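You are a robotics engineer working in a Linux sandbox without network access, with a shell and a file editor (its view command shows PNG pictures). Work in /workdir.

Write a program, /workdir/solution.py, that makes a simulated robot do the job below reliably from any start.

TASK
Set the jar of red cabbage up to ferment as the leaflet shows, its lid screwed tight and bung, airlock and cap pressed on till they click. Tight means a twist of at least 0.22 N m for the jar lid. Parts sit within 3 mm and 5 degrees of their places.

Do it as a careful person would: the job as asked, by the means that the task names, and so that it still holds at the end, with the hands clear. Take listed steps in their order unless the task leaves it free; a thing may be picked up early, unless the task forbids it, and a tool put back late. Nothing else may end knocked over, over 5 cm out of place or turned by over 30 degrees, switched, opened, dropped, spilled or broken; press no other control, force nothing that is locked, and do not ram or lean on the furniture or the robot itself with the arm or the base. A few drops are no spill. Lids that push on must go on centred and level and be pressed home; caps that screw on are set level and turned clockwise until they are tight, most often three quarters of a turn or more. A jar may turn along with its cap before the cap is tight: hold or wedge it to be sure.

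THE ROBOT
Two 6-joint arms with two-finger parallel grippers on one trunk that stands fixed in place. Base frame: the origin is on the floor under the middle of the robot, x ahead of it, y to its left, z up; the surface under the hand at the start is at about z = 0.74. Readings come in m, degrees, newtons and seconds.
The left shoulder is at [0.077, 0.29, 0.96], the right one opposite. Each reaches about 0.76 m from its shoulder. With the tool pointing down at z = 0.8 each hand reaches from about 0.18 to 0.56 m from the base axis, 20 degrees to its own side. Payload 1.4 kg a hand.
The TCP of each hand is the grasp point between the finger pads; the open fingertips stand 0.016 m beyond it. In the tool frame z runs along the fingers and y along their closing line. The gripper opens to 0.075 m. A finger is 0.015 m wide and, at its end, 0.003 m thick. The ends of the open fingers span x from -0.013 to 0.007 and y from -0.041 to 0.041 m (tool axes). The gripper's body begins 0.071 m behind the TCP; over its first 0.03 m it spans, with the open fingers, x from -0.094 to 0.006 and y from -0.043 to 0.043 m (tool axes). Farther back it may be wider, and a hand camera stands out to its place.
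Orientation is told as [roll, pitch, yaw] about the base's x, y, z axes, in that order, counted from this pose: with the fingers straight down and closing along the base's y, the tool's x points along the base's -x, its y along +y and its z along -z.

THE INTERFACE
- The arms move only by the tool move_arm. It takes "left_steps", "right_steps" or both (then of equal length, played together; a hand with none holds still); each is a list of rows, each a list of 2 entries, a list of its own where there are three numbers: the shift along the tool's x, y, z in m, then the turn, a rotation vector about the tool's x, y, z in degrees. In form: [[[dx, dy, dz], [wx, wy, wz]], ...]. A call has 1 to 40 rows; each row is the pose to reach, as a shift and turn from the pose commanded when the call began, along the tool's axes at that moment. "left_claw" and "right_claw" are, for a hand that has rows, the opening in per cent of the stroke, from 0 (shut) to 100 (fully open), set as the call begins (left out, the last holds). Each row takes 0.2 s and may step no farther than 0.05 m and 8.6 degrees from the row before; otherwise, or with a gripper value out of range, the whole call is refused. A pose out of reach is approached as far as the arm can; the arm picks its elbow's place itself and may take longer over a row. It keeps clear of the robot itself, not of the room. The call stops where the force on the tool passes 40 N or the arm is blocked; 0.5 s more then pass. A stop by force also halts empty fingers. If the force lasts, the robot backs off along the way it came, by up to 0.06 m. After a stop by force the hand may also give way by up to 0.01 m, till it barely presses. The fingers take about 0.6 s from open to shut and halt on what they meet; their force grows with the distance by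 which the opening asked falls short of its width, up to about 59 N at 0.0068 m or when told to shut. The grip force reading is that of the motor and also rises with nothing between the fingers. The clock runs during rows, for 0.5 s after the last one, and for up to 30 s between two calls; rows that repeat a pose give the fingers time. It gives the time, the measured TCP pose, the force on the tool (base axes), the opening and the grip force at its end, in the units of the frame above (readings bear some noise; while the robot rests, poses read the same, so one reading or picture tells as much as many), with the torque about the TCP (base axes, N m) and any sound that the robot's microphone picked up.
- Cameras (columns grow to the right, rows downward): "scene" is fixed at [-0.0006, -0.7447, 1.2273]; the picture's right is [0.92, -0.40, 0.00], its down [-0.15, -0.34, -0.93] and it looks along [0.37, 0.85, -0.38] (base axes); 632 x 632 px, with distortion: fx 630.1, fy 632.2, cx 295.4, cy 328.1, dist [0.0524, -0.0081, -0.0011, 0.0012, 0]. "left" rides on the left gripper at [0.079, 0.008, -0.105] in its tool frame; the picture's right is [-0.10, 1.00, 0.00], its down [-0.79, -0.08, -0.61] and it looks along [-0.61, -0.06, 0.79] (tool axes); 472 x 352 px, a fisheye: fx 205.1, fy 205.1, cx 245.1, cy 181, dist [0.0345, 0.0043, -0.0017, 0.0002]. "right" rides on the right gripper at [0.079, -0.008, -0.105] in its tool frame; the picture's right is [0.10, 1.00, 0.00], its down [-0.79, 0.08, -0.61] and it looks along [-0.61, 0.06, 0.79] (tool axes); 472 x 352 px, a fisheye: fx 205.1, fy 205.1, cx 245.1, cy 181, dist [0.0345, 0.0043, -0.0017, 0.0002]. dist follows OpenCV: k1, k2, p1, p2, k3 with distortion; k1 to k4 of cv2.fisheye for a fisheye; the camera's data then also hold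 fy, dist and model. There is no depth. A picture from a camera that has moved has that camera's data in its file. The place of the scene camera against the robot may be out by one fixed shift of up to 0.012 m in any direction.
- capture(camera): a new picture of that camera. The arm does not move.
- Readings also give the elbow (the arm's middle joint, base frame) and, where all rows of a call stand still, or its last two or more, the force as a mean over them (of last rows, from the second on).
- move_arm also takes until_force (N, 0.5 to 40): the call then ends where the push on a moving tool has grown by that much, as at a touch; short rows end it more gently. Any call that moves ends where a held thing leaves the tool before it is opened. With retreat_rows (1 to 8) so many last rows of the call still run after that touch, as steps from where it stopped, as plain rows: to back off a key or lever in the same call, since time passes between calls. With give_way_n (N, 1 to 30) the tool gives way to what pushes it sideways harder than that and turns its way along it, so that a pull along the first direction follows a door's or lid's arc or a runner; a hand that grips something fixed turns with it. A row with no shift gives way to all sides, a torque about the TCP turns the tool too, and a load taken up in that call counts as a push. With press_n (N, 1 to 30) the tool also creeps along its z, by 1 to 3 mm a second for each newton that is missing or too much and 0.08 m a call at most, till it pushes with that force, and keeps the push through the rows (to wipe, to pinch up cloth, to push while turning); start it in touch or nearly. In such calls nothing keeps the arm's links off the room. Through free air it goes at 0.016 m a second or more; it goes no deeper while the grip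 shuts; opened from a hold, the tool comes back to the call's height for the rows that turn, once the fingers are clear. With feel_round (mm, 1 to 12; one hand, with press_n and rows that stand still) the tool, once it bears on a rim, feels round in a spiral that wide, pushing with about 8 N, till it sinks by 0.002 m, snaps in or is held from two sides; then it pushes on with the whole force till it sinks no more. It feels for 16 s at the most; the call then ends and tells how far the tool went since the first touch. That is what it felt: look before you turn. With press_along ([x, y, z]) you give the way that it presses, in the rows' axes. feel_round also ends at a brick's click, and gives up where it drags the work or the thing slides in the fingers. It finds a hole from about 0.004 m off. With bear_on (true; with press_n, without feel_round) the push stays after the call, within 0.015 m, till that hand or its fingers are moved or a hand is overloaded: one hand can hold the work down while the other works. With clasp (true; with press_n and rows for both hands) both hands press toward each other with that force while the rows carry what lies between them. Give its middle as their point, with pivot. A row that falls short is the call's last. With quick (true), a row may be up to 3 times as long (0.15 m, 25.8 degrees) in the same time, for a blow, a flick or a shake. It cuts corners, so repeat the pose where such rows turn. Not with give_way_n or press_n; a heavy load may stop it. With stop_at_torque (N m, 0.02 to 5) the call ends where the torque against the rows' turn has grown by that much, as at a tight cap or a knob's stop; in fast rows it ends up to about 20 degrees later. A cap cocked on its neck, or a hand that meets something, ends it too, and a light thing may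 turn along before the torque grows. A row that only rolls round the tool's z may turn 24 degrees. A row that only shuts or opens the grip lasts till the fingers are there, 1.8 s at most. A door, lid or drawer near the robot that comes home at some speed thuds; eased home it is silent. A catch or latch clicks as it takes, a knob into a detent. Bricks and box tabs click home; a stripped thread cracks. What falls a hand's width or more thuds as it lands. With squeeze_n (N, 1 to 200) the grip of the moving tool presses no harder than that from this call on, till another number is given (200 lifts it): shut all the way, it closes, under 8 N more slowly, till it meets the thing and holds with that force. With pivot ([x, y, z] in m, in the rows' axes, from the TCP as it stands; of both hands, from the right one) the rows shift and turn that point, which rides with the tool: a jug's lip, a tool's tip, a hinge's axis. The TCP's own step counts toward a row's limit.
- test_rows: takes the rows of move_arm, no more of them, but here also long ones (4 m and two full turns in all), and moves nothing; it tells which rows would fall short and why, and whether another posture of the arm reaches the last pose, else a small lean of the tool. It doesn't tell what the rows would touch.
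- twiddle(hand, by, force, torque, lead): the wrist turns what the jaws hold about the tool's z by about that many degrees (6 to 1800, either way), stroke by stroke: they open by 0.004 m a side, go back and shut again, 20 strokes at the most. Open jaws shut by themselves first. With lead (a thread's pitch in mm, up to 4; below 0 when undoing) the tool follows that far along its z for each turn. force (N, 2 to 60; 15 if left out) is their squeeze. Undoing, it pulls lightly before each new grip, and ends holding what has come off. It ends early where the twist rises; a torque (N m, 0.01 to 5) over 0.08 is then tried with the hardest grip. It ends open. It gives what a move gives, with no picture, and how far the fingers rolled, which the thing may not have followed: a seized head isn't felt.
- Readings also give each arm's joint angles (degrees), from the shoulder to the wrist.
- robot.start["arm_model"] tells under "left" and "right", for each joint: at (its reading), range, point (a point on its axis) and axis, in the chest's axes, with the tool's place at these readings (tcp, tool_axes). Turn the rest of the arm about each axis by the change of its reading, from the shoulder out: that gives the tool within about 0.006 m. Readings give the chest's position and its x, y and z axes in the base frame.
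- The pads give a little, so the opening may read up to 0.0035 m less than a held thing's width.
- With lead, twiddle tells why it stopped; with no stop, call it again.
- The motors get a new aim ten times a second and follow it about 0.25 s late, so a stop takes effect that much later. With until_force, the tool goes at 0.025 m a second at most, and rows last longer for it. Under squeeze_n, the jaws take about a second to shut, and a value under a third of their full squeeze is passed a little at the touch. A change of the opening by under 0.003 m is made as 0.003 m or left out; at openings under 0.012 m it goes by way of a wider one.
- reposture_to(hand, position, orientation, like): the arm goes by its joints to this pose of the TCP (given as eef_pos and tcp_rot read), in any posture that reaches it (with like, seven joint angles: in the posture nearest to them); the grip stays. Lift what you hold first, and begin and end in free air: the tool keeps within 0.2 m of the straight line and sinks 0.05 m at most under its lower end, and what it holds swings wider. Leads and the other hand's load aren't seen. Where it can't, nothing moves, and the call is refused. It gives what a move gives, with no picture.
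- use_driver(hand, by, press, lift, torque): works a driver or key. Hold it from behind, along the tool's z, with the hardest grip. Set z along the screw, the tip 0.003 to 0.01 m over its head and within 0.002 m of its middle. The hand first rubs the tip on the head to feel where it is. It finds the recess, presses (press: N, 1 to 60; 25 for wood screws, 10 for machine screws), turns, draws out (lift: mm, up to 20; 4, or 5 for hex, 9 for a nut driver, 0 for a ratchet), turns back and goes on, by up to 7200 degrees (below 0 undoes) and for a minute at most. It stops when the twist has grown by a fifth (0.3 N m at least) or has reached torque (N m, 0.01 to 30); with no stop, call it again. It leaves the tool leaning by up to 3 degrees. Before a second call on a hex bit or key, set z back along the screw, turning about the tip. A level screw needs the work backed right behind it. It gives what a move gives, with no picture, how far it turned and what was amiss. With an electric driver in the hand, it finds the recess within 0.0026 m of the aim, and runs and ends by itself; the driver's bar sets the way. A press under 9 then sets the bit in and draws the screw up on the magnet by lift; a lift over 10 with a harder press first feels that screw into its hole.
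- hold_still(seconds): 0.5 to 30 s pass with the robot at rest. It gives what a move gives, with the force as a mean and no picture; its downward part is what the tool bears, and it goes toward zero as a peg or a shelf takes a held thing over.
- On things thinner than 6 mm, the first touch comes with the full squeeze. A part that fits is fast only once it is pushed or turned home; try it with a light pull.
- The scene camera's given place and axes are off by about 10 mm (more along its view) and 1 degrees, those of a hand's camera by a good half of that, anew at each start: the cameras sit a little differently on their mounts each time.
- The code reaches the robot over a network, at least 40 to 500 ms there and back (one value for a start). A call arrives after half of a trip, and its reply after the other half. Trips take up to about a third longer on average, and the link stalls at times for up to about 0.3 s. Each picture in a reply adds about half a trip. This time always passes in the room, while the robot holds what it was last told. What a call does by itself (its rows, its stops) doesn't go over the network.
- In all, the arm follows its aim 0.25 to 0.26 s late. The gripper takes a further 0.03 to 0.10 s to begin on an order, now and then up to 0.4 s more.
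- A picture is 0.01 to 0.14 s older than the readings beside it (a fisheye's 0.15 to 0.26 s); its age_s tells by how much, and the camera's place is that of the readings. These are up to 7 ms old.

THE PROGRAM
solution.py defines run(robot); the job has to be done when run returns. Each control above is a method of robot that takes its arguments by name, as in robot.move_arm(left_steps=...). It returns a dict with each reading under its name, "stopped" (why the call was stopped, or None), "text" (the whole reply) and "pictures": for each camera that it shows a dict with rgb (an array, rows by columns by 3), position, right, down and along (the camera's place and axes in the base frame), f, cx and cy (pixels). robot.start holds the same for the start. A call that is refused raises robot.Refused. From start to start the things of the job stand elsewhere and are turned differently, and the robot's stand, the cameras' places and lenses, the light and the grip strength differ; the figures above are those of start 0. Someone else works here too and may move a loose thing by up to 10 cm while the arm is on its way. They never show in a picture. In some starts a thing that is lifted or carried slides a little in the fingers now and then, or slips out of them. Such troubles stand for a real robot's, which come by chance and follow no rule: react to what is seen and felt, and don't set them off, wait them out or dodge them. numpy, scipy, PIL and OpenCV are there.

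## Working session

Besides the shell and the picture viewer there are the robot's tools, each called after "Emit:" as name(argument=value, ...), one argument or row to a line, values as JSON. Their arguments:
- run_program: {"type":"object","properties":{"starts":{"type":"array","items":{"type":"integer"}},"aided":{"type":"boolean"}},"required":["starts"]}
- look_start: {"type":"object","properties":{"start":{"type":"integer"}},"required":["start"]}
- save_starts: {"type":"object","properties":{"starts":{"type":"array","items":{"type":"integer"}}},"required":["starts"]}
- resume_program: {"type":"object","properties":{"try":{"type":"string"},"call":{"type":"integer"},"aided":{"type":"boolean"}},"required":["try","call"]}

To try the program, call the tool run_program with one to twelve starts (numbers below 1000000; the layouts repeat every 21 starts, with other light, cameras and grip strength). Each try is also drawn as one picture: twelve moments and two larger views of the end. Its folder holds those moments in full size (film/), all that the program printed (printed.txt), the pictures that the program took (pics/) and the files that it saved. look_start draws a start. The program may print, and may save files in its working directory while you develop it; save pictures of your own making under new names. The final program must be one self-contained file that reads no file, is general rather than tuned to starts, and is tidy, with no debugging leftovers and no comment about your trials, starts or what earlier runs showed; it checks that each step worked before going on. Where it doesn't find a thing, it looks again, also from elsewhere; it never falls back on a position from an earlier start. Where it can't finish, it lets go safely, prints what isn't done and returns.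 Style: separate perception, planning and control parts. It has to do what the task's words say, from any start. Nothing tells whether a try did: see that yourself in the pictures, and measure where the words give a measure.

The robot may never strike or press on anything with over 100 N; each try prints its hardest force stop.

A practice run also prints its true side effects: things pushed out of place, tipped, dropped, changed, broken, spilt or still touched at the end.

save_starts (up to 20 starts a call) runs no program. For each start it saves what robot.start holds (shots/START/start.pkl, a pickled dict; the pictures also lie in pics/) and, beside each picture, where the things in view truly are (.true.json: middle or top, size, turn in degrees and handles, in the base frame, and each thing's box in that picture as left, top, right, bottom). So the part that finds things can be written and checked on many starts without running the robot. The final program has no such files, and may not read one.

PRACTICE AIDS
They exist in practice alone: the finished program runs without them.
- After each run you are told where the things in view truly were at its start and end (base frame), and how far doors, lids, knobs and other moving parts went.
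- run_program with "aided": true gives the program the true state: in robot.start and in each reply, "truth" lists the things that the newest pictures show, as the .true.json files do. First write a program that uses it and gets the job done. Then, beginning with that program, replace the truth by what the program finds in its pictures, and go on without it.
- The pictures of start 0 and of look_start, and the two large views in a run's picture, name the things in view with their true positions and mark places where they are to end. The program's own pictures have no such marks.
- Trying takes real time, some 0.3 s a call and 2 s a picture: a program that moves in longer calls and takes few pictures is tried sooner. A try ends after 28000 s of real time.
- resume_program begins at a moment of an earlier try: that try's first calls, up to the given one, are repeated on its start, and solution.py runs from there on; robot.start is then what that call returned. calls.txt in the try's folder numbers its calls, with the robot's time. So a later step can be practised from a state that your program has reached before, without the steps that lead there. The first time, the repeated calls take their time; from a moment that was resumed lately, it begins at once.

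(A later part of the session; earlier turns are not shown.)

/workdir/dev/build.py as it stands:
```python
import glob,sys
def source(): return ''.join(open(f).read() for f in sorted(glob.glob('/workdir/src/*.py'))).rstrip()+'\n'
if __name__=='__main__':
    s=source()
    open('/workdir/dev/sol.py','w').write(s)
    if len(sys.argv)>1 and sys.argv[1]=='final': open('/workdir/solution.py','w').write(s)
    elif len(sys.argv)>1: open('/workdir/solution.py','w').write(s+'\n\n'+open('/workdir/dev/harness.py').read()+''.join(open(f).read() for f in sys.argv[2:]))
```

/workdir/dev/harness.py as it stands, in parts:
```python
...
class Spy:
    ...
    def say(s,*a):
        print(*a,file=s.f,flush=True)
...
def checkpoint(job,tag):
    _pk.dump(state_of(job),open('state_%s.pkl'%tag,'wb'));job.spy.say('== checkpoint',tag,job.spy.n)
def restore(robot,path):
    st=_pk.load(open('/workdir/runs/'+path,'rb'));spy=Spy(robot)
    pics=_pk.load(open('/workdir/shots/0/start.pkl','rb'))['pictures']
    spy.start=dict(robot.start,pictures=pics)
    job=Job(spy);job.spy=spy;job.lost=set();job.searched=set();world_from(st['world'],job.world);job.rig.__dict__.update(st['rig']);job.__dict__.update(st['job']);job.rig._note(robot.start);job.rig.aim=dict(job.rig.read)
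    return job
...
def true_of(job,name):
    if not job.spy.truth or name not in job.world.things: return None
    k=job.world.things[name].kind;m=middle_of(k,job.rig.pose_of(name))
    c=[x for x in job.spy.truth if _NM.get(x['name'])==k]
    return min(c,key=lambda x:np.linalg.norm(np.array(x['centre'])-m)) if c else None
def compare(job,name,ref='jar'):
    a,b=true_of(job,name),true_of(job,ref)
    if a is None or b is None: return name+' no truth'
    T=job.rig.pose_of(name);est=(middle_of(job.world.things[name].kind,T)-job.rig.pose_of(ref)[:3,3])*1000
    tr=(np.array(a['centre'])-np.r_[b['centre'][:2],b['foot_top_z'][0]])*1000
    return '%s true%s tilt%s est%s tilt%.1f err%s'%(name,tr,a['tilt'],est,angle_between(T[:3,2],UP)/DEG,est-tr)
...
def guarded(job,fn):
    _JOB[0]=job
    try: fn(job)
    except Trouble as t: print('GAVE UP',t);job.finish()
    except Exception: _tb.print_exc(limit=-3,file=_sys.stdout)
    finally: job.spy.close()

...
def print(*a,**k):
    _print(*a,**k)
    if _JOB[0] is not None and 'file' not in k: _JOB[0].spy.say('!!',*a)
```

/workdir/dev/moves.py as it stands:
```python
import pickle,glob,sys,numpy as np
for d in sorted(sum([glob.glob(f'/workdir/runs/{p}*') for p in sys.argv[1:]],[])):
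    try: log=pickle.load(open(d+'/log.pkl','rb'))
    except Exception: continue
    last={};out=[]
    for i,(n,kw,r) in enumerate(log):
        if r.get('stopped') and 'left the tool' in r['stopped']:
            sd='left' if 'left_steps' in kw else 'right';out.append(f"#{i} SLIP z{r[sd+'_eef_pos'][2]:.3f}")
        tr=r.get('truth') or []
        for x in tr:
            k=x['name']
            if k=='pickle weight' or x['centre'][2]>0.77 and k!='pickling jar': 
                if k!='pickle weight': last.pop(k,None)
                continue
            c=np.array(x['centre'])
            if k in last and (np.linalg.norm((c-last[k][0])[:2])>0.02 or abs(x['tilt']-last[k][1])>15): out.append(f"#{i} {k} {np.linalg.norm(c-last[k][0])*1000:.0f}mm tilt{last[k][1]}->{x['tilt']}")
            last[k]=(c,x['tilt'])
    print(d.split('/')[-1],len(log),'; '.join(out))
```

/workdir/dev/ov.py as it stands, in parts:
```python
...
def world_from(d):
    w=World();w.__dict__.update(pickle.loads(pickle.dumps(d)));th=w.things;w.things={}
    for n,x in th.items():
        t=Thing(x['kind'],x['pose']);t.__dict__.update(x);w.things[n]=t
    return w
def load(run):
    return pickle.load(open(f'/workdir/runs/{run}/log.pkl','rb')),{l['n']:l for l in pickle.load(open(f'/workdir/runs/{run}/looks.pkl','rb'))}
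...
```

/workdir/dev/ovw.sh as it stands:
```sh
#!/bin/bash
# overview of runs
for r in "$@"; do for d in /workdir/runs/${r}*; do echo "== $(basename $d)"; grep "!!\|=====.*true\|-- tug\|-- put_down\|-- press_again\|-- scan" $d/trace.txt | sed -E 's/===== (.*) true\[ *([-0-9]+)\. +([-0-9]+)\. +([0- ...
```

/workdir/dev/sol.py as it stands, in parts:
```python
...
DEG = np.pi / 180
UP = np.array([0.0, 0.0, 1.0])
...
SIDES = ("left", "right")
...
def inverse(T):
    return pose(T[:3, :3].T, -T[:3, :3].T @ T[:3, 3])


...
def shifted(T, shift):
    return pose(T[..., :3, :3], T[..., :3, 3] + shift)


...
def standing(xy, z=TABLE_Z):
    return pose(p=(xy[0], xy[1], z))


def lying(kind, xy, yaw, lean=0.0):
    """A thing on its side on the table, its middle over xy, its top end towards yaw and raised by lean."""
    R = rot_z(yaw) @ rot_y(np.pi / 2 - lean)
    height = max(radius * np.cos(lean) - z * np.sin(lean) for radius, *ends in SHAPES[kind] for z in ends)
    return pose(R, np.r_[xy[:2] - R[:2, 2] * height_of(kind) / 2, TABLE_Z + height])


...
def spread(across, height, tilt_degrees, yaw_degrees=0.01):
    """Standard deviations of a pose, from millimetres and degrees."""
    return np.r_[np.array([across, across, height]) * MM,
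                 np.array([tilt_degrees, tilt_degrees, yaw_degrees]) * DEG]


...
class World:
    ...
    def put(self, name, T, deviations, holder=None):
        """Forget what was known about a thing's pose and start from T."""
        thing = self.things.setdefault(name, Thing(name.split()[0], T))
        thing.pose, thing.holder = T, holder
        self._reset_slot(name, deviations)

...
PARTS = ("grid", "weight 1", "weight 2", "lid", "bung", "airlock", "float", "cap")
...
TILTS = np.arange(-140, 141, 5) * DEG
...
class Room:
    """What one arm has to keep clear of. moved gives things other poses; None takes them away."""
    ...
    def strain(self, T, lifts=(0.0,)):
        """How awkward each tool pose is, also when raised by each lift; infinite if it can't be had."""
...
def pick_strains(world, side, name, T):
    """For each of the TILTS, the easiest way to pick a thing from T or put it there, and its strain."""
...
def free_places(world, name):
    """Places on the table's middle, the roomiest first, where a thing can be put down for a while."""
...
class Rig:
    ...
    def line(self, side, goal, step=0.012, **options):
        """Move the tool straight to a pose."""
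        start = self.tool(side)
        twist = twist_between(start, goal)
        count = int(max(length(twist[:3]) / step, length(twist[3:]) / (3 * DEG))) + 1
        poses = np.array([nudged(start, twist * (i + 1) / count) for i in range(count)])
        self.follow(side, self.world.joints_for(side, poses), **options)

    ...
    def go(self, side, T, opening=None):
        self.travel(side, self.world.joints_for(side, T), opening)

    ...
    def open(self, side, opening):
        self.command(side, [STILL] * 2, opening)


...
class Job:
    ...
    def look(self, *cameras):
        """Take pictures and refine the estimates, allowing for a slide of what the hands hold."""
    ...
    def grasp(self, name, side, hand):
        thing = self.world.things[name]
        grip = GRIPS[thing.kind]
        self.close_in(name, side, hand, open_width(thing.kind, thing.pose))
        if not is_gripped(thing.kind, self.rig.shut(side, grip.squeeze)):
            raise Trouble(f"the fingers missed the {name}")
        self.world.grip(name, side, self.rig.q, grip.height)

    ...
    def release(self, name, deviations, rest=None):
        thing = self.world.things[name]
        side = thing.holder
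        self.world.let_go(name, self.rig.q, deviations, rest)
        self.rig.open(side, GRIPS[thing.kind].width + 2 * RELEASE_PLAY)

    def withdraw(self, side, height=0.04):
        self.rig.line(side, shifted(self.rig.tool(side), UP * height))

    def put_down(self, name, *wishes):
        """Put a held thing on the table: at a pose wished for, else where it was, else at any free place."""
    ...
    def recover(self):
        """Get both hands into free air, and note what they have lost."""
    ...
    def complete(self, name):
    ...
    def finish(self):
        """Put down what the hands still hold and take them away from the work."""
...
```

```bash
cd /workdir; bash dev/ovw.sh 030 031; cat > dev/x_flip.py <<'E'
STATE='029_start0/state_laidbung.pkl'
def steps(job):
    w=job.world;name='bung';T=w.things[name].pose;best=(np.inf,)
    picks={s:pick_strains(w,s,name,T) for s in SIDES}
    for place in free_places(w,name)[:6]:
        for yaw in range(0,360,30):
            spot=shifted(lying(name,place,yaw*DEG,-68*DEG),UP*0.012)
            for s in SIDES:
                c=picks[s][1]+pick_strains(w,s,name,spot)[1]
                if c.min()<best[0]: best=(c.min(),s,picks[s][0][c.argmin()],spot)
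    job.spy.say('flip',best)
    job.grasp(name,best[1],best[2]);job.withdraw(best[1],0.05);job.look(best[1])
    try: job.put_down(name,shifted(best[3],-UP*0.007))
    except Trouble as t: job.spy.say('t',t);job.recover()
    job.look(best[1]);job.spy.say('bung now',true_of(job,'bung'))
    w.put('bung',standing((0.426,-0.287)),spread(1,.3,.3));w.put('float',standing((0.5,-0.2)),spread(1,.3,.3));job.lost=set()
    checkpoint(job,'flipped')
    for name in PARTS:
        job.spy.say('=====',name)
        job.complete(name);job.spy.say('=====',compare(job,name));checkpoint(job,name.replace(' ',''))
    job.finish()
def run(robot): guarded(restore(robot,STATE),steps)
E
python3 dev/build.py dev dev/x_flip.py
```

```text
== 030_start9
-- scan -- press_again bung bung(0,0,172,0) -- scan -- press_again airlock airlock(0,0,205,0) float(1,-1,216,0) cap(0,0,240,0) 
== 031_start9
-- scan -- press_again bung bung(0,0,172,0) -- press_again airlock airlock(0,0,205,0) float(-1,0,216,0) cap(0,0,240,0) 
```

Emit:
resume_program(
  try="029_start0",
  call=74,
  aided=true,
)

```text
start 0: the program ran to its end; ended at 166 s after 0 calls; force stops 0; side effects: none; picture: runs/032_start0/film.png
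truly, at the start (base frame, m): pickling jar middle [0.513, 0.074, 0.815], turned 56.0 degrees; pressing grid middle [0.319, 0.179, 0.763], turned -15.0 degrees; pickle weight middle [0.341, 0.293, 0.748], turned 13.0 degrees; pickle weight middle [0.535, 0.238, 0.748], turned 48.0 degrees; airlock float middle [0.246, 0.07, 0.758], turned -41.0 degrees; jar lid middle [0.524, 0.382, 0.756], turned 165.0 degrees; rubber bung middle [0.426, -0.287, 0.755], turned -81.0 degrees; airlock middle [0.37, 0.044, 0.757], turned -75.0 degrees; airlock cap middle [0.349, -0.17, 0.748], turned -6.0 degrees; airlock stand middle [0.475, -0.08, 0.752], turned -90.0 degrees
truly, at the end (base frame, m): pickling jar middle [0.513, 0.074, 0.815], turned 56.0 degrees; pressing grid middle [0.319, 0.179, 0.763], turned -15.0 degrees; pickle weight middle [0.341, 0.293, 0.748], turned 13.0 degrees; pickle weight middle [0.535, 0.238, 0.748], turned 48.0 degrees; airlock float middle [0.548, -0.228, 0.751], turned 161.0 degrees; jar lid middle [0.524, 0.382, 0.756], turned 165.0 degrees; rubber bung middle [0.519, -0.38, 0.754], turned -90.0 degrees; airlock middle [0.37, 0.044, 0.757], turned -75.0 degrees; airlock cap middle [0.349, -0.17, 0.748], turned -6.0 degrees; cactus middle [0.781, -0.43, 0.82], turned -136.0 degrees; airlock stand middle [0.475, -0.08, 0.752], turned -90.0 degrees
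Traceback (most recent call last):
  File "solution.py", line 2359, in guarded
    try: fn(job)
         ~~^^^^^
  File "solution.py", line 2379, in steps
    job.grasp(name,best[1],best[2]);job.withdraw(best[1],0.05);job.look(best[1])
                   ~~~~^^^
IndexError: tuple index out of range
```

```bash
cd /workdir; cat > /tmp/a.py <<'E'
import sys;sys.path.insert(0,'/workdir/dev')
from ov import *
w=world_from(pickle.load(open('runs/029_start0/state_laidbung.pkl','rb'))['world']);name='bung';T=w.things[name].pose
hands,st=pick_strains(w,'right',name,T);print(TILTS[np.isfinite(st)]/DEG)
room=Room(w,'right',0.034,moved={name:None},laden=False)
for lean in (-55,-65,-75,-85):
  for up in (0.003,0.008,0.015):
    best=(np.inf,)
    for place in free_places(w,name)[:6]:
        for yaw in range(0,360,20):
            spot=shifted(lying(name,place,yaw*DEG,lean*DEG),UP*up);ok=np.flatnonzero(np.isfinite(st))
            c=room.strain(spot@inverse(T)@hands[ok],(0,0.03))+st[ok]
            if c.min()<best[0]: best=(c.min(),place,yaw,ok[c.argmin()])
    print(lean,up,best)
E
python3 /tmp/a.py
```

```text
[-100.  -95.  -90.  -85.  -80.  -75.  -70.  -65.  -60.  -55.  -50.  -45.  -40.]
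-55 0.003 (np.float64(0.6625486762169285), array([ 0.51, -0.38]), 180, np.int64(9))
-55 0.008 (np.float64(0.2857042540619615), array([ 0.51, -0.38]), 180, np.int64(9))
-55 0.015 (np.float64(0.2530238067122729), array([ 0.51, -0.38]), 180, np.int64(9))
-65 0.003 (inf,)
-65 0.008 (inf,)
-65 0.015 (inf,)
-75 0.003 (inf,)
-75 0.008 (inf,)
-75 0.015 (inf,)
-85 0.003 (inf,)
-85 0.008 (inf,)
-85 0.015 (inf,)
```

```bash
cd /workdir; python3 - <<'E'
s=open('dev/x_flip.py').read()
a=s.index("    w=job.world");b=s.index("    job.look(best[1]);job.spy.say('bung now'")
s=s[:a]+'''    w=job.world;name='bung';T=w.things[name].pose;rig=job.rig;best=(0,'right')
    job.grasp(name,'right',pick_strains(w,'right',name,T)[0][9]);job.withdraw('right',0.04);job.look('right')
    spot=shifted(lying(name,np.array([.51,-.38]),np.pi,-55*DEG),UP*0.003);hand=spot@inverse(w.things[name].pose)
    rig.go('right',shifted(hand,0.03*UP));rig.line('right',hand);job.release(name,spread(3,3,3));job.withdraw('right',0.06)
'''+s[b:]
open('dev/x_flip.py','w').write(s)
E
python3 dev/build.py dev dev/x_flip.py
```

```text
(no output)
```

Emit:
resume_program(
  try="029_start0",
  call=74,
  aided=true,
)

```text
start 0: the program ran to its end; ended at 1316 s after 771 calls; force stops 0; side effects: none; picture: runs/033_start0/film.png
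truly, at the start (base frame, m): pickling jar middle [0.513, 0.074, 0.815], turned 56.0 degrees; pressing grid middle [0.319, 0.179, 0.763], turned -15.0 degrees; pickle weight middle [0.341, 0.293, 0.748], turned 13.0 degrees; pickle weight middle [0.535, 0.238, 0.748], turned 48.0 degrees; airlock float middle [0.246, 0.07, 0.758], turned -41.0 degrees; jar lid middle [0.524, 0.382, 0.756], turned 165.0 degrees; rubber bung middle [0.426, -0.287, 0.755], turned -81.0 degrees; airlock middle [0.37, 0.044, 0.757], turned -75.0 degrees; airlock cap middle [0.349, -0.17, 0.748], turned -6.0 degrees; airlock stand middle [0.475, -0.08, 0.752], turned -90.0 degrees
truly, at the end (base frame, m): pickling jar middle [0.512, 0.073, 0.815], turned 53.0 degrees; pressing grid middle [0.512, 0.072, 0.863], turned -3.0 degrees; pickle weight middle [0.512, 0.072, 0.852], turned -15.0 degrees; pickle weight middle [0.513, 0.072, 0.868], turned 30.0 degrees; airlock float middle [0.512, 0.073, 0.956], turned -126.0 degrees; jar lid middle [0.512, 0.073, 0.895], turned 123.0 degrees; rubber bung middle [0.512, 0.073, 0.912], turned 52.0 degrees; airlock middle [0.512, 0.073, 0.945], turned 153.0 degrees; airlock cap middle [0.512, 0.073, 0.98], turned 29.0 degrees
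Fitting the bung: the bung isn't where it was.
Fitting the airlock: the left arm was stopped: stopped in row 7 (left hand): the held thing left the tool; the commanded pose is now the measured one.
```

```bash
cd /workdir; bash dev/ovw.sh 033; grep -n "bung now\|^--\|^!!\|^=====" runs/033_start0/trace.txt | cut -c1-200 | sed -n 1,70p; python3 dev/moves.py 033; grep -A3 "^===== float true\|check float" runs/033_start0/trace.txt | cut -c1-200
```

```text
== 033_start0
weight 1(-1,1,112,0) weight 2(1,0,128,0) lid(0,0,155,0) !! the bung isn't where it was. -- scan -- put_down bung -- press_again bung bung(0,0,172,0) !! the left arm was stopped: stopped in row 7 (left hand): the held thing left the tool; the commanded pose is now the measured one. -- scan airlock(0,0,205,0) float(0,0,216,0) cap(0,0,240,0) 
1:-- grasp bung right
20:bung now {'name': 'rubber bung', 'centre': [0.508, -0.377, 0.755], 'size': [0.028, 0.028, 0.03], 'yaw': -25.0, 'tilt': 180, 'foot_top_z': [0.74, 0.77]}
22:===== grid
23:-- grasp grid left
37:-- bring grid
48:-- enter grid
88:===== grid true[  0.   0. 123.] tilt0 est[  0.   0. 123.] tilt0.0 err[ 0.  0. -0.]
90:===== weight 1
91:-- grasp weight 1 left
105:-- bring weight 1
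116:-- enter weight 1
154:===== weight 1 true[ -1.   1. 112.] tilt0 est[  0.7   0.1 112. ] tilt0.0 err[ 1.7 -0.9 -0. ]
156:===== weight 2
157:-- grasp weight 2 left
171:-- bring weight 2
182:-- enter weight 2
229:===== weight 2 true[  1.   0. 128.] tilt0 est[  0.9   0.5 127.9] tilt0.0 err[-0.1  0.5 -0.1]
231:===== lid
232:-- grasp lid left
246:-- bring lid
251:-- has_moved jar
258:-- enter lid
293:-- screw_lid
409:===== lid true[  0.   0. 155.] tilt0 est[  0.    0.  154.9] tilt0.0 err[ 0.   0.  -0.1]
411:===== bung
412:-- grasp bung right
417:!! Fitting the bung: the bung isn't where it was.
418:-- recover
422:-- scan
458:-- grasp bung right
471:-- put_down bung
482:-- grasp bung right
495:-- bring bung
506:-- enter bung
740:-- press_home bung
770:-- press_again bung
771:-- grasp bung left
781:-- press_home bung
799:===== bung true[  0.   0. 172.] tilt0 est[  0.2  -0.3 171.8] tilt0.0 err[ 0.2 -0.3 -0.2]
801:===== airlock
802:-- grasp airlock left
813:!! Fitting the airlock: the left arm was stopped: stopped in row 7 (left hand): the held thing left the tool; the commanded pose is now the measured one.
814:-- recover
819:-- scan
842:-- grasp airlock left
855:-- bring airlock
866:-- enter airlock
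915:-- press_home airlock
945:===== airlock true[  0.   0. 205.] tilt0 est[  0.6  -0.2 205.1] tilt0.0 err[ 0.6 -0.2  0.1]
947:===== float
948:-- grasp float right
962:-- bring float
973:-- enter float
1038:===== float true[  0.   0. 216.] tilt0 est[  1.   -0.3 215.9] tilt0.0 err[ 1.  -0.3 -0.1]
1040:===== cap
1041:-- grasp cap left
1056:-- bring cap
1067:-- enter cap
1083:-- press_home cap
1103:===== cap true[  0.   0. 240.] tilt0 est[  1.   -0.3 239.9] tilt0.0 err[ 1.  -0.3 -0.1]
033_start0 772 #11 rubber bung 15mm tilt144->180; #335 rubber bung 9mm tilt108->90; #572 SLIP z0.815; #572 airlock 35mm tilt90->88
   check float true[  0.   0. 216.] tilt0 est[  1.4  -0.4 216.8] tilt0.9 err[ 1.4 -0.4  0.8] [('sunk float', np.int64(74), np.int64(2)), ('sunk float', np.int64(110), np.int64(83))]
===== float true[  0.   0. 216.] tilt0 est[  1.   -0.3 215.9] tilt0.0 err[ 1.  -0.3 -0.1]
== checkpoint float 728
===== cap
-- grasp cap left
```

```bash
cd /workdir; sed -n 471,800p runs/033_start0/trace.txt | grep -v "capture\|seen" | cut -c1-175 | awk 'NR<75 || NR>150'
```

```text
-- put_down bung
#331 t736 move r n23 d[ 97.9 -17.9 -85.4]  -> p[ 374.5 -369.   809.9] F[ 0.   0.1 -0.6] M[0.01, 0.01, 0.02] w26.5 g22  
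   held bung true[-133. -426.   61.] tilt108 est[-133.9 -430.2   58.8] tilt110.1 err[-0.9 -4.2 -2.2] inhand [ 6.6  0.1 16.5] sd [0.9 0.2 1.3]
#333 t738 move r n5 d[-20.5  -2.1  29.1]  -> p[ 372.  -369.4  774.4] F[0.1 0.3 0.4] M[0.01, 0.03, 0.02] w26.5 g22  
#334 t739 move r n3 d[-3.4  0.1  5.3]  -> p[ 372.1 -370.2  768.6] F[-0.1  0.   0.4] M[0.01, 0.04, -0.02] w26.5 g23  
#335 t740 move r n2 d[0. 0. 0.] {'right_claw': 45.33} -> p[ 372.5 -370.4  768.8] F[-0.3  0.7  0.6] M[0.01, -0.01, -0.01] w34.4 g0  
#336 t742 move r n7 d[ 26.1   2.7 -42.3]  -> p[ 373.4 -371.2  817.7] F[ 0.1 -0.2 -0.6] M[-0.01, 0.0, -0.03] w34.4 g0  
-- grasp bung right
#338 t750 move r n31 d[ 13.9 -13.6  22.3] {'right_claw': 50.67} -> p[ 379.6 -344.   805.2] F[-1.4 -0.2  0.5] M[0.0, 0.02, -0.01] w38.3 g0  
#340 t752 move r n5 d[-15.2   3.9  28.3]  -> p[ 380.8 -341.9  773.7] F[-0.8 -0.1  1.2] M[-0.01, -0.01, 0.04] w38.3 g0  
#342 t754 move r n4 d[-6.3  1.2 15.1]  -> p[ 381.  -341.8  757.7] F[0.3 0.1 0.4] M[-0.02, 0.03, -0.02] w38.3 g0  
#343 t756 move r n3 d[0. 0. 0.] {'squeeze_n': 25, 'right_claw': 0.0} -> p[ 381.7 -341.6  757. ] F[-0.2  0.   0.1] M[-0.04, -0.04, 0.0] w23.0 g20  
#344 t758 move r n7 d[ 17.7  -3.8 -45.2]  -> p[ 381.1 -341.8  805. ] F[-0.3  0.1 -0.7] M[0.01, 0.03, -0.03] w23.0 g21  
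   held bung true[-137. -431.   62.] tilt90 est[-136.8 -431.5   68.4] tilt109.9 err[ 0.2 -0.5  6.4] inhand [2.4 0.1 6.6] sd [1.  0.3 2. ]
-- bring bung
#346 t763 move r n21 d[-207.6  187.4 -334.1]  -> p[ 440.9   28.2 1024.4] F[ 0.7  1.2 -0. ] M[-0.04, 0.06, -0.03] w23.0 g21  
   held bung true[-47. -40. 244.] tilt19 est[-52.1 -46.  245.7] tilt1.0 err[-5.1 -6.   1.7] inhand [2.5 0.2 6.7] sd [1.  0.3 1.8]
#348 t766 move r n7 d[37.3 -2.6 70.3]  -> p[492.2  75.6 987.7] F[-1.1 -1.1  0.4] M[0.0, 0.01, -0.01] w23.0 g21  
#349 t771 move l n21 d[ 112.3 -360.6   46.5] {'left_claw': 100.0} -> p[436.9 190.8 987.3] F[-0.3 -0.3 -0.2] M[-0.02, -0.04, 0.01] w75.1 g0  
   held bung true[  5.   6. 207.] tilt20 est[  2.5   3.  208.7] tilt0.7 err[-2.5 -3.   1.7] inhand [1.8 0.5 8.6] sd [0.3 0.2 0.6]
-- enter bung
#352 t774 move r n4 d[17.3 -1.7 -2. ]  -> p[491.5  74.1 970.8] F[-0.7 -0.4  0.3] M[0.03, 0.02, -0.02] w26.5 g26  
#353 t775 move r n3 d[ 0.4 -0.5 -0.1]  -> p[492.   73.7 970. ] F[-0.8 -0.4  0.3] M[-0.01, 0.01, 0.02] w26.5 g25  
   held bung true[  4.   5. 190.] tilt20 est[  0.5   2.  190.9] tilt0.7 err[-3.5 -3.   0.9] inhand [1.8 0.4 9. ] sd [0.3 0.2 0.5]
#356 t777 move r n3 d[-0.3 -1.9  0.4]  -> p[493.6  72.4 969.2] F[-0.5  0.2 -1.4] M[-0.02, 0.0, -0.04] w26.5 g26  
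   held bung true[  4.   4. 188.] tilt19 est[  1.2   1.4 189. ] tilt0.6 err[-2.8 -2.6  1. ] inhand [1.7 0.4 8.9] sd [0.3 0.2 0.4]
#359 t779 move r n3 d[-1.1 -1.  -0.3]  -> p[494.3  71.7 969.7] F[ 0.2  0.1 -1.1] M[0.01, 0.01, -0.03] w26.5 g26  
   held bung true[  5.   4. 189.] tilt19 est[  2.    0.4 190.2] tilt0.1 err[-3.  -3.6  1.2] inhand [1.7 0.4 8.7] sd [0.3 0.2 0.4]
#362 t782 move r n3 d[-0.3  0.2  0.2]  -> p[494.4  71.7 969.8] F[ 0.1  0.1 -0.5] M[0.03, 0.02, -0.02] w26.5 g25  
   held bung true[  5.   4. 189.] tilt19 est[  2.2   0.4 190.5] tilt0.3 err[-2.8 -3.6  1.5] inhand [1.6 0.3 8.6] sd [0.3 0.2 0.5]
#365 t784 move r n3 d[-0.2  0.2 -0.2]  -> p[493.6  72.6 970.7] F[ 0.8  0.5 -0.9] M[0.01, -0.01, 0.02] w26.5 g26  
#366 t785 move r n3 d[ 0.1 -0.5 -0.1]  -> p[494.1  71.5 970.4] F[ 0.2  0.  -0.3] M[-0.05, 0.02, -0.03] w26.5 g26  
   held bung true[  5.   4. 190.] tilt19 est[  2.5   0.4 191.2] tilt0.1 err[-2.5 -3.6  1.2] inhand [1.6 0.3 8.7] sd [0.3 0.2 0.4]
#369 t788 move r n6 d[ 9.5 -0.2 -0.1]  -> p[494.8  72.2 966.8] F[-1.3 -0.4  1.6] M[-0.04, 0.02, -0.01] w26.5 g26  
   held bung true[  7.   4. 187.] tilt20 est[  4.1   0.9 188.2] tilt1.2 err[-2.9 -3.1  1.2] inhand [1.7 0.1 9.1] sd [0.3 0.2 0.5]
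#372 t790 move r n3 d[ 0.3 -1.   1.1]  -> p[495.6  72.1 966.7] F[-2.2 -1.1  1.5] M[0.04, 0.05, -0.01] w26.5 g26  
#373 t791 move r n3 d[ 2.8 -0.2 -0.7]  -> p[495.7  72.4 966.9] F[-1.6 -0.6  1.7] M[0.04, -0.03, -0.03] w26.5 g25  
#374 t792 move r n3 d[ 2.8 -0.2 -0.7]  -> p[495.8  72.2 966.8] F[-0.4  0.5  0.7] M[0.01, 0.02, -0.02] w26.5 g26  
#375 t794 move r n3 d[ 2.9 -0.2 -0.5]  -> p[494.7  73.3 966.6] F[-0.6 -0.1  1.9] M[0.01, -0.03, 0.0] w26.5 g26  
#376 t795 move r n3 d[ 2.9 -0.2 -0.6]  -> p[495.4  72.4 966. ] F[0.  0.7 2.7] M[-0.01, 0.01, 0.03] w26.5 g25  
#377 t796 move r n3 d[ 5.7 -0.4 -1.3]  -> p[494.9  72.1 965.7] F[0.7 1.3 2.4] M[0.07, -0.07, -0.03] w26.5 g25  
#378 t798 move r n3 d[ 5.8 -0.4 -1. ]  -> p[494.2  71.9 964.5] F[-1.3 -0.   4.7] M[0.01, -0.05, 0.02] w26.5 g25  
#379 t799 move r n4 d[-28.1   2.1   3.8]  -> p[495.6  72.8 967.6] F[-0.  -0.1 -0.2] M[-0.02, 0.02, -0.01] w26.5 g25  
   held bung true[  8.   5. 187.] tilt20 est[  5.6   1.6 189. ] tilt1.4 err[-2.4 -3.4  2. ] inhand [1.7 0.  9.6] sd [0.3 0.2 0.5]
#382 t801 move r n3 d[-5.3  0.   1. ]  -> p[496.8  72.5 971.1] F[ 0.3  0.5 -1.3] M[0.0, 0.0, 0.01] w26.5 g25  
#383 t803 move r n3 d[ 2.8  2.  -5.5]  -> p[491.5  70.8 969.1] F[ 1.2  0.9 -0.8] M[0.01, 0.01, 0.0] w26.5 g25  
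   held bung true[  4.   1. 188.] tilt19 est[  2.   -1.8 190.6] tilt0.5 err[-2.  -2.8  2.6] inhand [ 0.6 -0.3 10.1] sd [0.4 0.3 0.6]
#386 t805 move r n3 d[ 0.1  1.8 -0.2]  -> p[489.9  72.6 969.4] F[ 0.7  0.8 -0.5] M[0.03, -0.04, 0.01] w26.5 g26  
#387 t806 move r n3 d[-0.  -0.3 -0.1]  -> p[490.   72.1 968.7] F[ 0.1 -0.4 -1.3] M[-0.01, -0.02, -0.02] w26.5 g25  
   held bung true[  2.   2. 187.] tilt19 est[  0.7  -0.2 190.2] tilt0.3 err[-1.3 -2.2  3.2] inhand [ 0.1 -0.4 10.5] sd [0.3 0.2 0.5]
#390 t808 move r n3 d[-0.1 -0.4 -0.3]  -> p[490.1  71.4 969.6] F[ 0.9  0.4 -0.9] M[-0.01, -0.01, 0.0] w26.5 g25  
   held bung true[  2.   2. 189.] tilt19 est[  0.7  -0.5 191.7] tilt0.1 err[-1.3 -2.5  2.7] inhand [ 0.1 -0.5 10.6] sd [0.3 0.2 0.5]
#393 t811 move r n3 d[ 0.6 -0.1 -0.2]  -> p[490.2  71.2 969.3] F[0.  0.3 0.4] M[0.03, 0.01, -0.02] w26.5 g26  
   held bung true[  2.   2. 189.] tilt19 est[  0.9  -0.4 191.7] tilt0.2 err[-1.1 -2.4  2.7] inhand [ 0.  -0.5 10.6] sd [0.3 0.2 0.5]
#396 t813 move r n3 d[ 0.6 -0.1 -0.2]  -> p[490.1  71.4 969.3] F[0.2 0.  0. ] M[0.03, 0.0, -0.01] w26.5 g25  
   held bung true[  3.   1. 189.] tilt19 est[  1.5  -1.4 191.7] tilt0.3 err[-1.5 -2.4  2.7] inhand [-0.2 -0.4 10.7] sd [0.3 0.2 0.4]
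#399 t816 move r n6 d[9.5 0.5 0.2]  -> p[489.4  72.4 965.2] F[-0.7 -0.7  2.2] M[-0.06, 0.03, 0.01] w26.5 g25  
   held bung true[  3.   2. 185.] tilt20 est[  1.5  -0.3 188.9] tilt1.6 err[-1.5 -2.3  3.9] inhand [-0.4 -0.4 10.8] sd [0.3 0.2 0.4]
#402 t818 move r n3 d[ 0.  -1.   0.6]  -> p[490.7  72.1 965. ] F[-3.3 -2.2  2.9] M[-0.07, 0.04, -0.04] w26.5 g25  
#403 t819 move r n3 d[ 2.8 -0.2 -0.7]  -> p[490.5  72.4 965. ] F[-1.8 -1.2  2.7] M[-0.05, 0.01, -0.02] w26.5 g25  
#404 t820 move r n3 d[ 2.8 -0.2 -0.6]  -> p[490.3  72.5 964.7] F[-0.5 -0.3  2.8] M[-0.01, 0.04, -0.01] w26.5 g26  
#405 t822 move r n3 d[ 2.9 -0.2 -0.5]  -> p[490.3  72.5 964.4] F[-0.6 -0.7  3.5] M[0.01, 0.03, 0.01] w26.5 g25  
#406 t823 move r n3 d[ 5.7 -0.5 -1.4]  -> p[490.1  72.4 964.5] F[-0.4 -0.4  3.1] M[0.03, 0.01, 0.02] w26.5 g25  
#407 t824 move r n3 d[ 5.7 -0.5 -1.1]  -> p[489.6  71.4 963.2] F[0.3 0.6 4.3] M[0.05, -0.09, -0.02] w26.5 g25  
#408 t826 move r n3 d[ 5.7 -0.5 -1.2]  -> p[489.9  71.3 963. ] F[-2.6 -1.4  5.9] M[0.01, -0.02, -0.03] w26.5 g26  
#409 t827 move r n4 d[-31.2   2.5   4. ]  -> p[490.5  72.5 966.2] F[ 0.4  0.6 -1. ] M[0.06, -0.02, 0.05] w26.5 g25  
   held bung true[  3.   3. 186.] tilt20 est[  1.8   0.6 189. ] tilt1.7 err[-1.2 -2.4  3. ] inhand [-0.5 -0.4 10.7] sd [0.3 0.2 0.4]
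#412 t829 move r n3 d[-4.6  0.   1.3]  -> p[491.6  72.3 967.1] F[-0.1  0.2 -1.3] M[0.01, 0.04, 0.01] w26.5 g26  
#413 t831 move r n3 d[ 1.6  2.2 -0.7]  -> p[490.2  74.  966.5] F[ 0.  -0.  -1.2] M[-0.03, -0.06, 0.01] w26.5 g26  
   held bung true[  3.   3. 185.] tilt18 est[  1.1   0.8 188.9] tilt0.4 err[-1.9 -2.2  3.9] inhand [-0.6 -0.2 10.7] sd [0.4 0.3 0.6]
#416 t833 move r n3 d[-1.2  0.8 -0.6]  -> p[489.   74.5 967.5] F[ 1.1  0.6 -1.1] M[-0.03, -0.01, 0.01] w26.5 g26  
   held bung true[  1.   3. 186.] tilt18 est[  0.6   1.6 190.1] tilt0.4 err[-0.4 -1.4  4.1] inhand [-0.9 -0.2 10.8] sd [0.3 0.2 0.5]
#419 t835 move r n3 d[-0.  -0.1 -0.8]  -> p[488.2  73.6 967. ] F[ 0.9  0.3 -0.9] M[-0.01, -0.03, 0.02] w26.5 g25  
#420 t836 move r n3 d[-0.5  0.   0.2]  -> p[488.5  72.9 968. ] F[ 1.   0.6 -1. ] M[0.01, -0.01, 0.03] w26.5 g25  
#514 t929 move r n3 d[0. 0. 0.] {'squeeze_n': 40, 'right_claw': 0.0} -> p[491.   73.2 962.9] F[-0.4 -0.6  0.4] M[-0.02, -0.02, -0.01] w26.3 g35  
#515 t931 move r n3 d[ 2.3 -0.5 -0.8]  -> p[490.4  73.5 962.5] F[ 1.6  1.  -0.1] M[0.08, 0.0, 0.0] w26.3 g35  
#516 t932 move r n3 d[ 3.  -0.3 -0.3]  -> p[490.9  72.9 961.6] F[0.6 0.1 0.2] M[-0.01, -0.06, 0.04] w26.3 g35  
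#517 t933 move r n3 d[ 3.  -0.3 -0.1]  -> p[490.8  72.7 960.8] F[0.8 0.7 1.3] M[-0.02, 0.0, -0.04] w26.3 g35  
#518 t935 move r n3 d[ 3.  -0.3 -0.5]  -> p[490.6  73.5 960.4] F[1.3 0.9 0.7] M[0.08, -0.04, -0.02] w26.3 g35  
#519 t936 move r n3 d[ 3.  -0.3 -0. ]  -> p[490.   73.5 959.8] F[1.9 1.3 1.7] M[0.06, -0.05, 0.01] w26.3 g35  
#520 t937 move r n3 d[ 6.  -0.7 -1.2]  -> p[489.7  73.8 959.3] F[2.2 1.8 1.7] M[0.06, -0.06, 0.0] w26.3 g35  
#521 t938 move r n3 d[ 6.  -0.6 -0.7]  -> p[489.9  73.  958.7] F[2.5 2.4 2.4] M[0.11, -0.09, 0.01] w26.3 g35  
#522 t940 move r n3 d[ 6.  -0.6 -1. ]  -> p[489.6  73.7 958.2] F[2.4 1.9 3. ] M[0.09, -0.08, 0.03] w26.3 g34  
#523 t941 move r n3 d[ 6.  -0.6 -1. ]  -> p[489.4  73.3 957.6] F[3.9 3.3 3.5] M[0.15, -0.12, 0.03] w26.3 g35  
#524 t942 move r n3 d[0.  0.3 0.3]  -> p[489.4  73.2 957.4] F[4.1 3.2 2.9] M[0.11, -0.15, 0.06] w26.3 g35  
#525 t944 move r n3 d[ 5.9 -0.6 -0.4]  -> p[489.7  73.3 956.1] F[3.7 2.8 4.2] M[0.07, -0.12, 0.0] w26.3 g35  
#526 t945 move r n3 d[ 0.5 -0.   0.1]  -> p[489.7  73.2 955.9] F[3.8 3.4 4.2] M[0.08, -0.13, 0.06] w26.3 g35  
#527 t946 move r n3 d[-0.1  0.5  0.4]  -> p[489.4  74.  955.2] F[3.2 2.3 4.3] M[0.13, -0.1, 0.02] w26.3 g35  
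#528 t948 move r n3 d[ 1.2 -0.2  0.4]  -> p[489.8  73.4 954.3] F[4.  3.1 4.8] M[0.09, -0.14, 0.0] w26.3 g34  
#529 t949 move r n3 d[ 4.1  1.7 -0.3]  -> p[489.3  73.6 953.9] F[3.7 2.6 6. ] M[-0.03, -0.05, 0.02] w26.3 g35  
#530 t950 move r n3 d[ 6.1 -0.7 -1.4]  -> p[489.4  73.  952.7] F[3.1 2.3 6.5] M[-0.01, -0.03, -0.01] w26.3 g35  
#531 t951 move r n3 d[ 5.9 -0.6 -0.5]  -> p[488.1  73.9 951.8] F[3.7 3.2 7.3] M[-0.01, -0.05, 0.07] w26.3 g35  
#532 t953 move r n3 d[ 6.  -0.6 -0.8]  -> p[487.8  73.3 951.5] F[4.6 3.6 8.3] M[-0.01, 0.0, 0.01] w26.3 g35  
#533 t954 move r n3 d[ 6.1 -0.7 -1.3]  -> p[487.3  73.8 951.1] F[5.6 4.2 9. ] M[-0.04, -0.03, 0.05] w26.3 g34  
#534 t955 move r n3 d[ 6.  -0.6 -1. ]  -> p[487.6  72.6 950.4] F[5.  3.9 9.6] M[-0.02, -0.06, 0.03] w26.3 g35  
#535 t957 move r n3 d[ 6.  -0.6 -0.8]  -> p[486.9  72.7 949.4] F[ 4.9  4.5 10.3] M[0.01, -0.03, 0.02] w26.3 g35  
#536 t958 move r n3 d[ 5.9 -0.6 -0.7]  -> p[486.7  72.7 948.1] F[ 4.8  3.7 11.2] M[0.05, -0.1, -0.01] w26.3 g35  
#537 t959 move r n3 d[ 5.9 -0.6 -0.6]  -> p[486.2  71.9 945.2] F[ 4.7  4.1 12. ] M[0.0, -0.09, -0.01] w26.3 g34  
#538 t960 move r n3 d[ 5.6 -0.5  0.5]  -> p[485.6  72.1 944.4] F[ 4.8  4.1 13.2] M[0.02, -0.06, 0.0] w26.3 g35  
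#539 t962 move r n3 d[ 6.  -0.6 -1. ]  -> p[485.2  72.3 943.8] F[ 5.7  4.8 14. ] M[0.1, -0.03, 0.0] w26.3 g35  
#540 t964 move r n8 d[-107.3    6.9   -7.9]  -> p[490.8  73.4 957.4] F[ 2.   1.1 -2.8] M[-0.01, 0.02, 0.03] w26.3 g34  
#541 t965 move r n2 d[0. 0. 0.] {'right_claw': 45.33} -> p[491.7  73.1 958.2] F[ 1.3  1.1 -0.8] M[0.02, 0.02, 0.03] w34.2 g0  
#542 t967 move r n6 d[-37.7   2.6  -7.2]  -> p[491.9  73.5 997.9] F[ 0.3 -0.1 -1. ] M[-0.05, 0.01, 0.04] w34.2 g0  
-- press_again bung
-- grasp bung left
#543 t974 move r n30 d[  27.2 -288.2 -561.6]  -> p[ 224.  -495.6 1060.6] F[-0.6  0.8 -1.2] M[0.02, 0.0, -0.02] w34.2 g0  
#544 t978 move l n17 d[-26.4   2.7 137.7] {'left_claw': 58.67} -> p[511.9  70.8 977.7] F[-2.5  1.1 -1.1] M[0.01, -0.04, 0.03] w43.9 g0  
#546 t980 move l n5 d[15.1  1.3 25.3]  -> p[508.9  73.  946.4] F[ 2.2 -1.3  0.3] M[-0.01, -0.03, 0.03] w43.9 g0  
#548 t982 move l n3 d[ 4.1  1.  10.9]  -> p[510.3  72.9 937. ] F[ 0.2 -0.2  0.4] M[0.05, -0.02, -0.02] w43.9 g0  
#549 t984 move l n3 d[0. 0. 0.] {'squeeze_n': 25, 'left_claw': 0.0} -> p[510.9  72.6 936.6] F[-0.1 -0.2  0. ] M[0.03, -0.04, 0.03] w26.6 g23  
-- press_home bung
#550 t986 move l n3 d[0. 0. 0.] {'squeeze_n': 40, 'left_claw': 0.0} -> p[510.9  72.6 936.6] F[-0.3 -0.1  0.1] M[-0.01, 0.04, 0.05] w26.6 g35  
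#551 t987 move l n3 d[2.8 0.1 1.6]  -> p[510.5  72.5 935.8] F[-0.4  0.1  2.9] M[0.0, 0.0, -0.04] w26.6 g34  
#552 t988 move l n3 d[3.9 0.3 1.5]  -> p[510.8  73.2 935.2] F[-1.5  0.7  2.6] M[-0.03, -0.02, -0.03] w26.6 g35  
#553 t989 move l n3 d[3.2 0.2 1.9]  -> p[510.8  73.5 934.5] F[ 1.1 -0.4  8.1] M[0.05, 0.02, 0.03] w26.6 g35  
#554 t991 move l n3 d[1.8 0.6 1.4]  -> p[510.6  73.1 934.2] F[-2.5  0.6  7.4] M[0.01, -0.02, -0.04] w26.6 g34  
#555 t992 move l n3 d[4.3 0.  1.7]  -> p[510.4  72.7 933.4] F[-2.1  1.1 10.6] M[-0.01, -0.03, 0.02] w26.6 g35  
#556 t993 move l n3 d[4.1 0.3 1.4]  -> p[510.5  73.7 933. ] F[-1.4  0.6 12.9] M[-0.03, -0.03, -0.01] w26.6 g35  
#557 t994 move l n3 d[4.  0.3 1.4]  -> p[510.3  73.9 932.4] F[-1.9  0.4 15.4] M[0.04, 0.0, 0.0] w26.6 g35  
#558 t996 move l n3 d[3.9 0.3 1.4]  -> p[509.3  73.7 931. ] F[-1.3 -0.  17. ] M[0.05, -0.04, 0.06] w26.6 g35  {'heard': 'snap'}
#559 t997 move l n4 d[-28.7  -2.3 -16.9]  -> p[510.8  72.6 935.9] F[ 0.1 -0.5 -6.6] M[0.06, -0.14, 0.08] w26.6 g35  
#560 t999 move l n2 d[0. 0. 0.] {'left_claw': 45.33} -> p[510.5  72.7 938. ] F[ 1.9 -0.9 -0.8] M[-0.01, -0.03, -0.02] w33.7 g0  
#561 t1000 move l n6 d[-16.8  -1.2 -34.8]  -> p[510.8  72.9 978.6] F[-1.5  0.9 -1.1] M[-0.02, -0.03, 0.02] w33.7 g0  
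#562 t1006 move r n23 d[235.  452.7  -1.4] {'right_claw': 100.0} -> p[ 424.7  -31.4 1001.3] F[-0.1  0.1  0.5] M[0.04, 0.01, 0.02] w75.1 g0  
   check bung true[  0.   0. 172.] tilt0 est[  0.5  -0.5 173.3] tilt1.4 err[ 0.5 -0.5  1.3] [('bung', np.int64(75), np.int64(73)), ('bung', np.int64(51), np.int64(36))]
===== bung true[  0.   0. 172.] tilt0 est[  0.2  -0.3 171.8] tilt0.0 err[ 0.2 -0.3 -0.2]
== checkpoint bung 564
```

```bash
cd /workdir && ls && wc -l src/* && cat dev/build.py && cat dev/full.py && ls runs | tail -20
```

```text
dev
pics
runs
shots
solution.py
src
start0
    17 src/00_head.py
   231 src/10_geometry.py
   357 src/20_vision.py
   334 src/25_world.py
   146 src/28_survey.py
   409 src/30_planning.py
   193 src/40_control.py
   569 src/50_task.py
  2256 total
import glob,sys
def source(): return ''.join(open(f).read() for f in sorted(glob.glob('/workdir/src/*.py'))).rstrip()+'\n'
if __name__=='__main__':
    s=source()
    open('/workdir/dev/sol.py','w').write(s)
    if len(sys.argv)>1 and sys.argv[1]=='final': open('/workdir/solution.py','w').write(s)
    elif len(sys.argv)>1: open('/workdir/solution.py','w').write(s+'\n\n'+open('/workdir/dev/harness.py').read()+''.join(open(f).read() for f in sys.argv[2:]))
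def steps(job):
    job.survey();job.spy.say('lost',job.lost);checkpoint(job,'survey')
    for name in PARTS:
        job.spy.say('=====',name)
        job.complete(name);job.spy.say('=====',compare(job,name));checkpoint(job,name.replace(' ',''))
    job.finish()
def run(robot): guarded(fresh(robot),steps)
025_start13
025_start17
025_start5
025_start6
025_start7
025_start8
026_start17
026_start8
027_start17
028_start0
028_start10
028_start11
028_start13
028_start14
028_start9
029_start0
030_start9
031_start9
032_start0
033_start0
```

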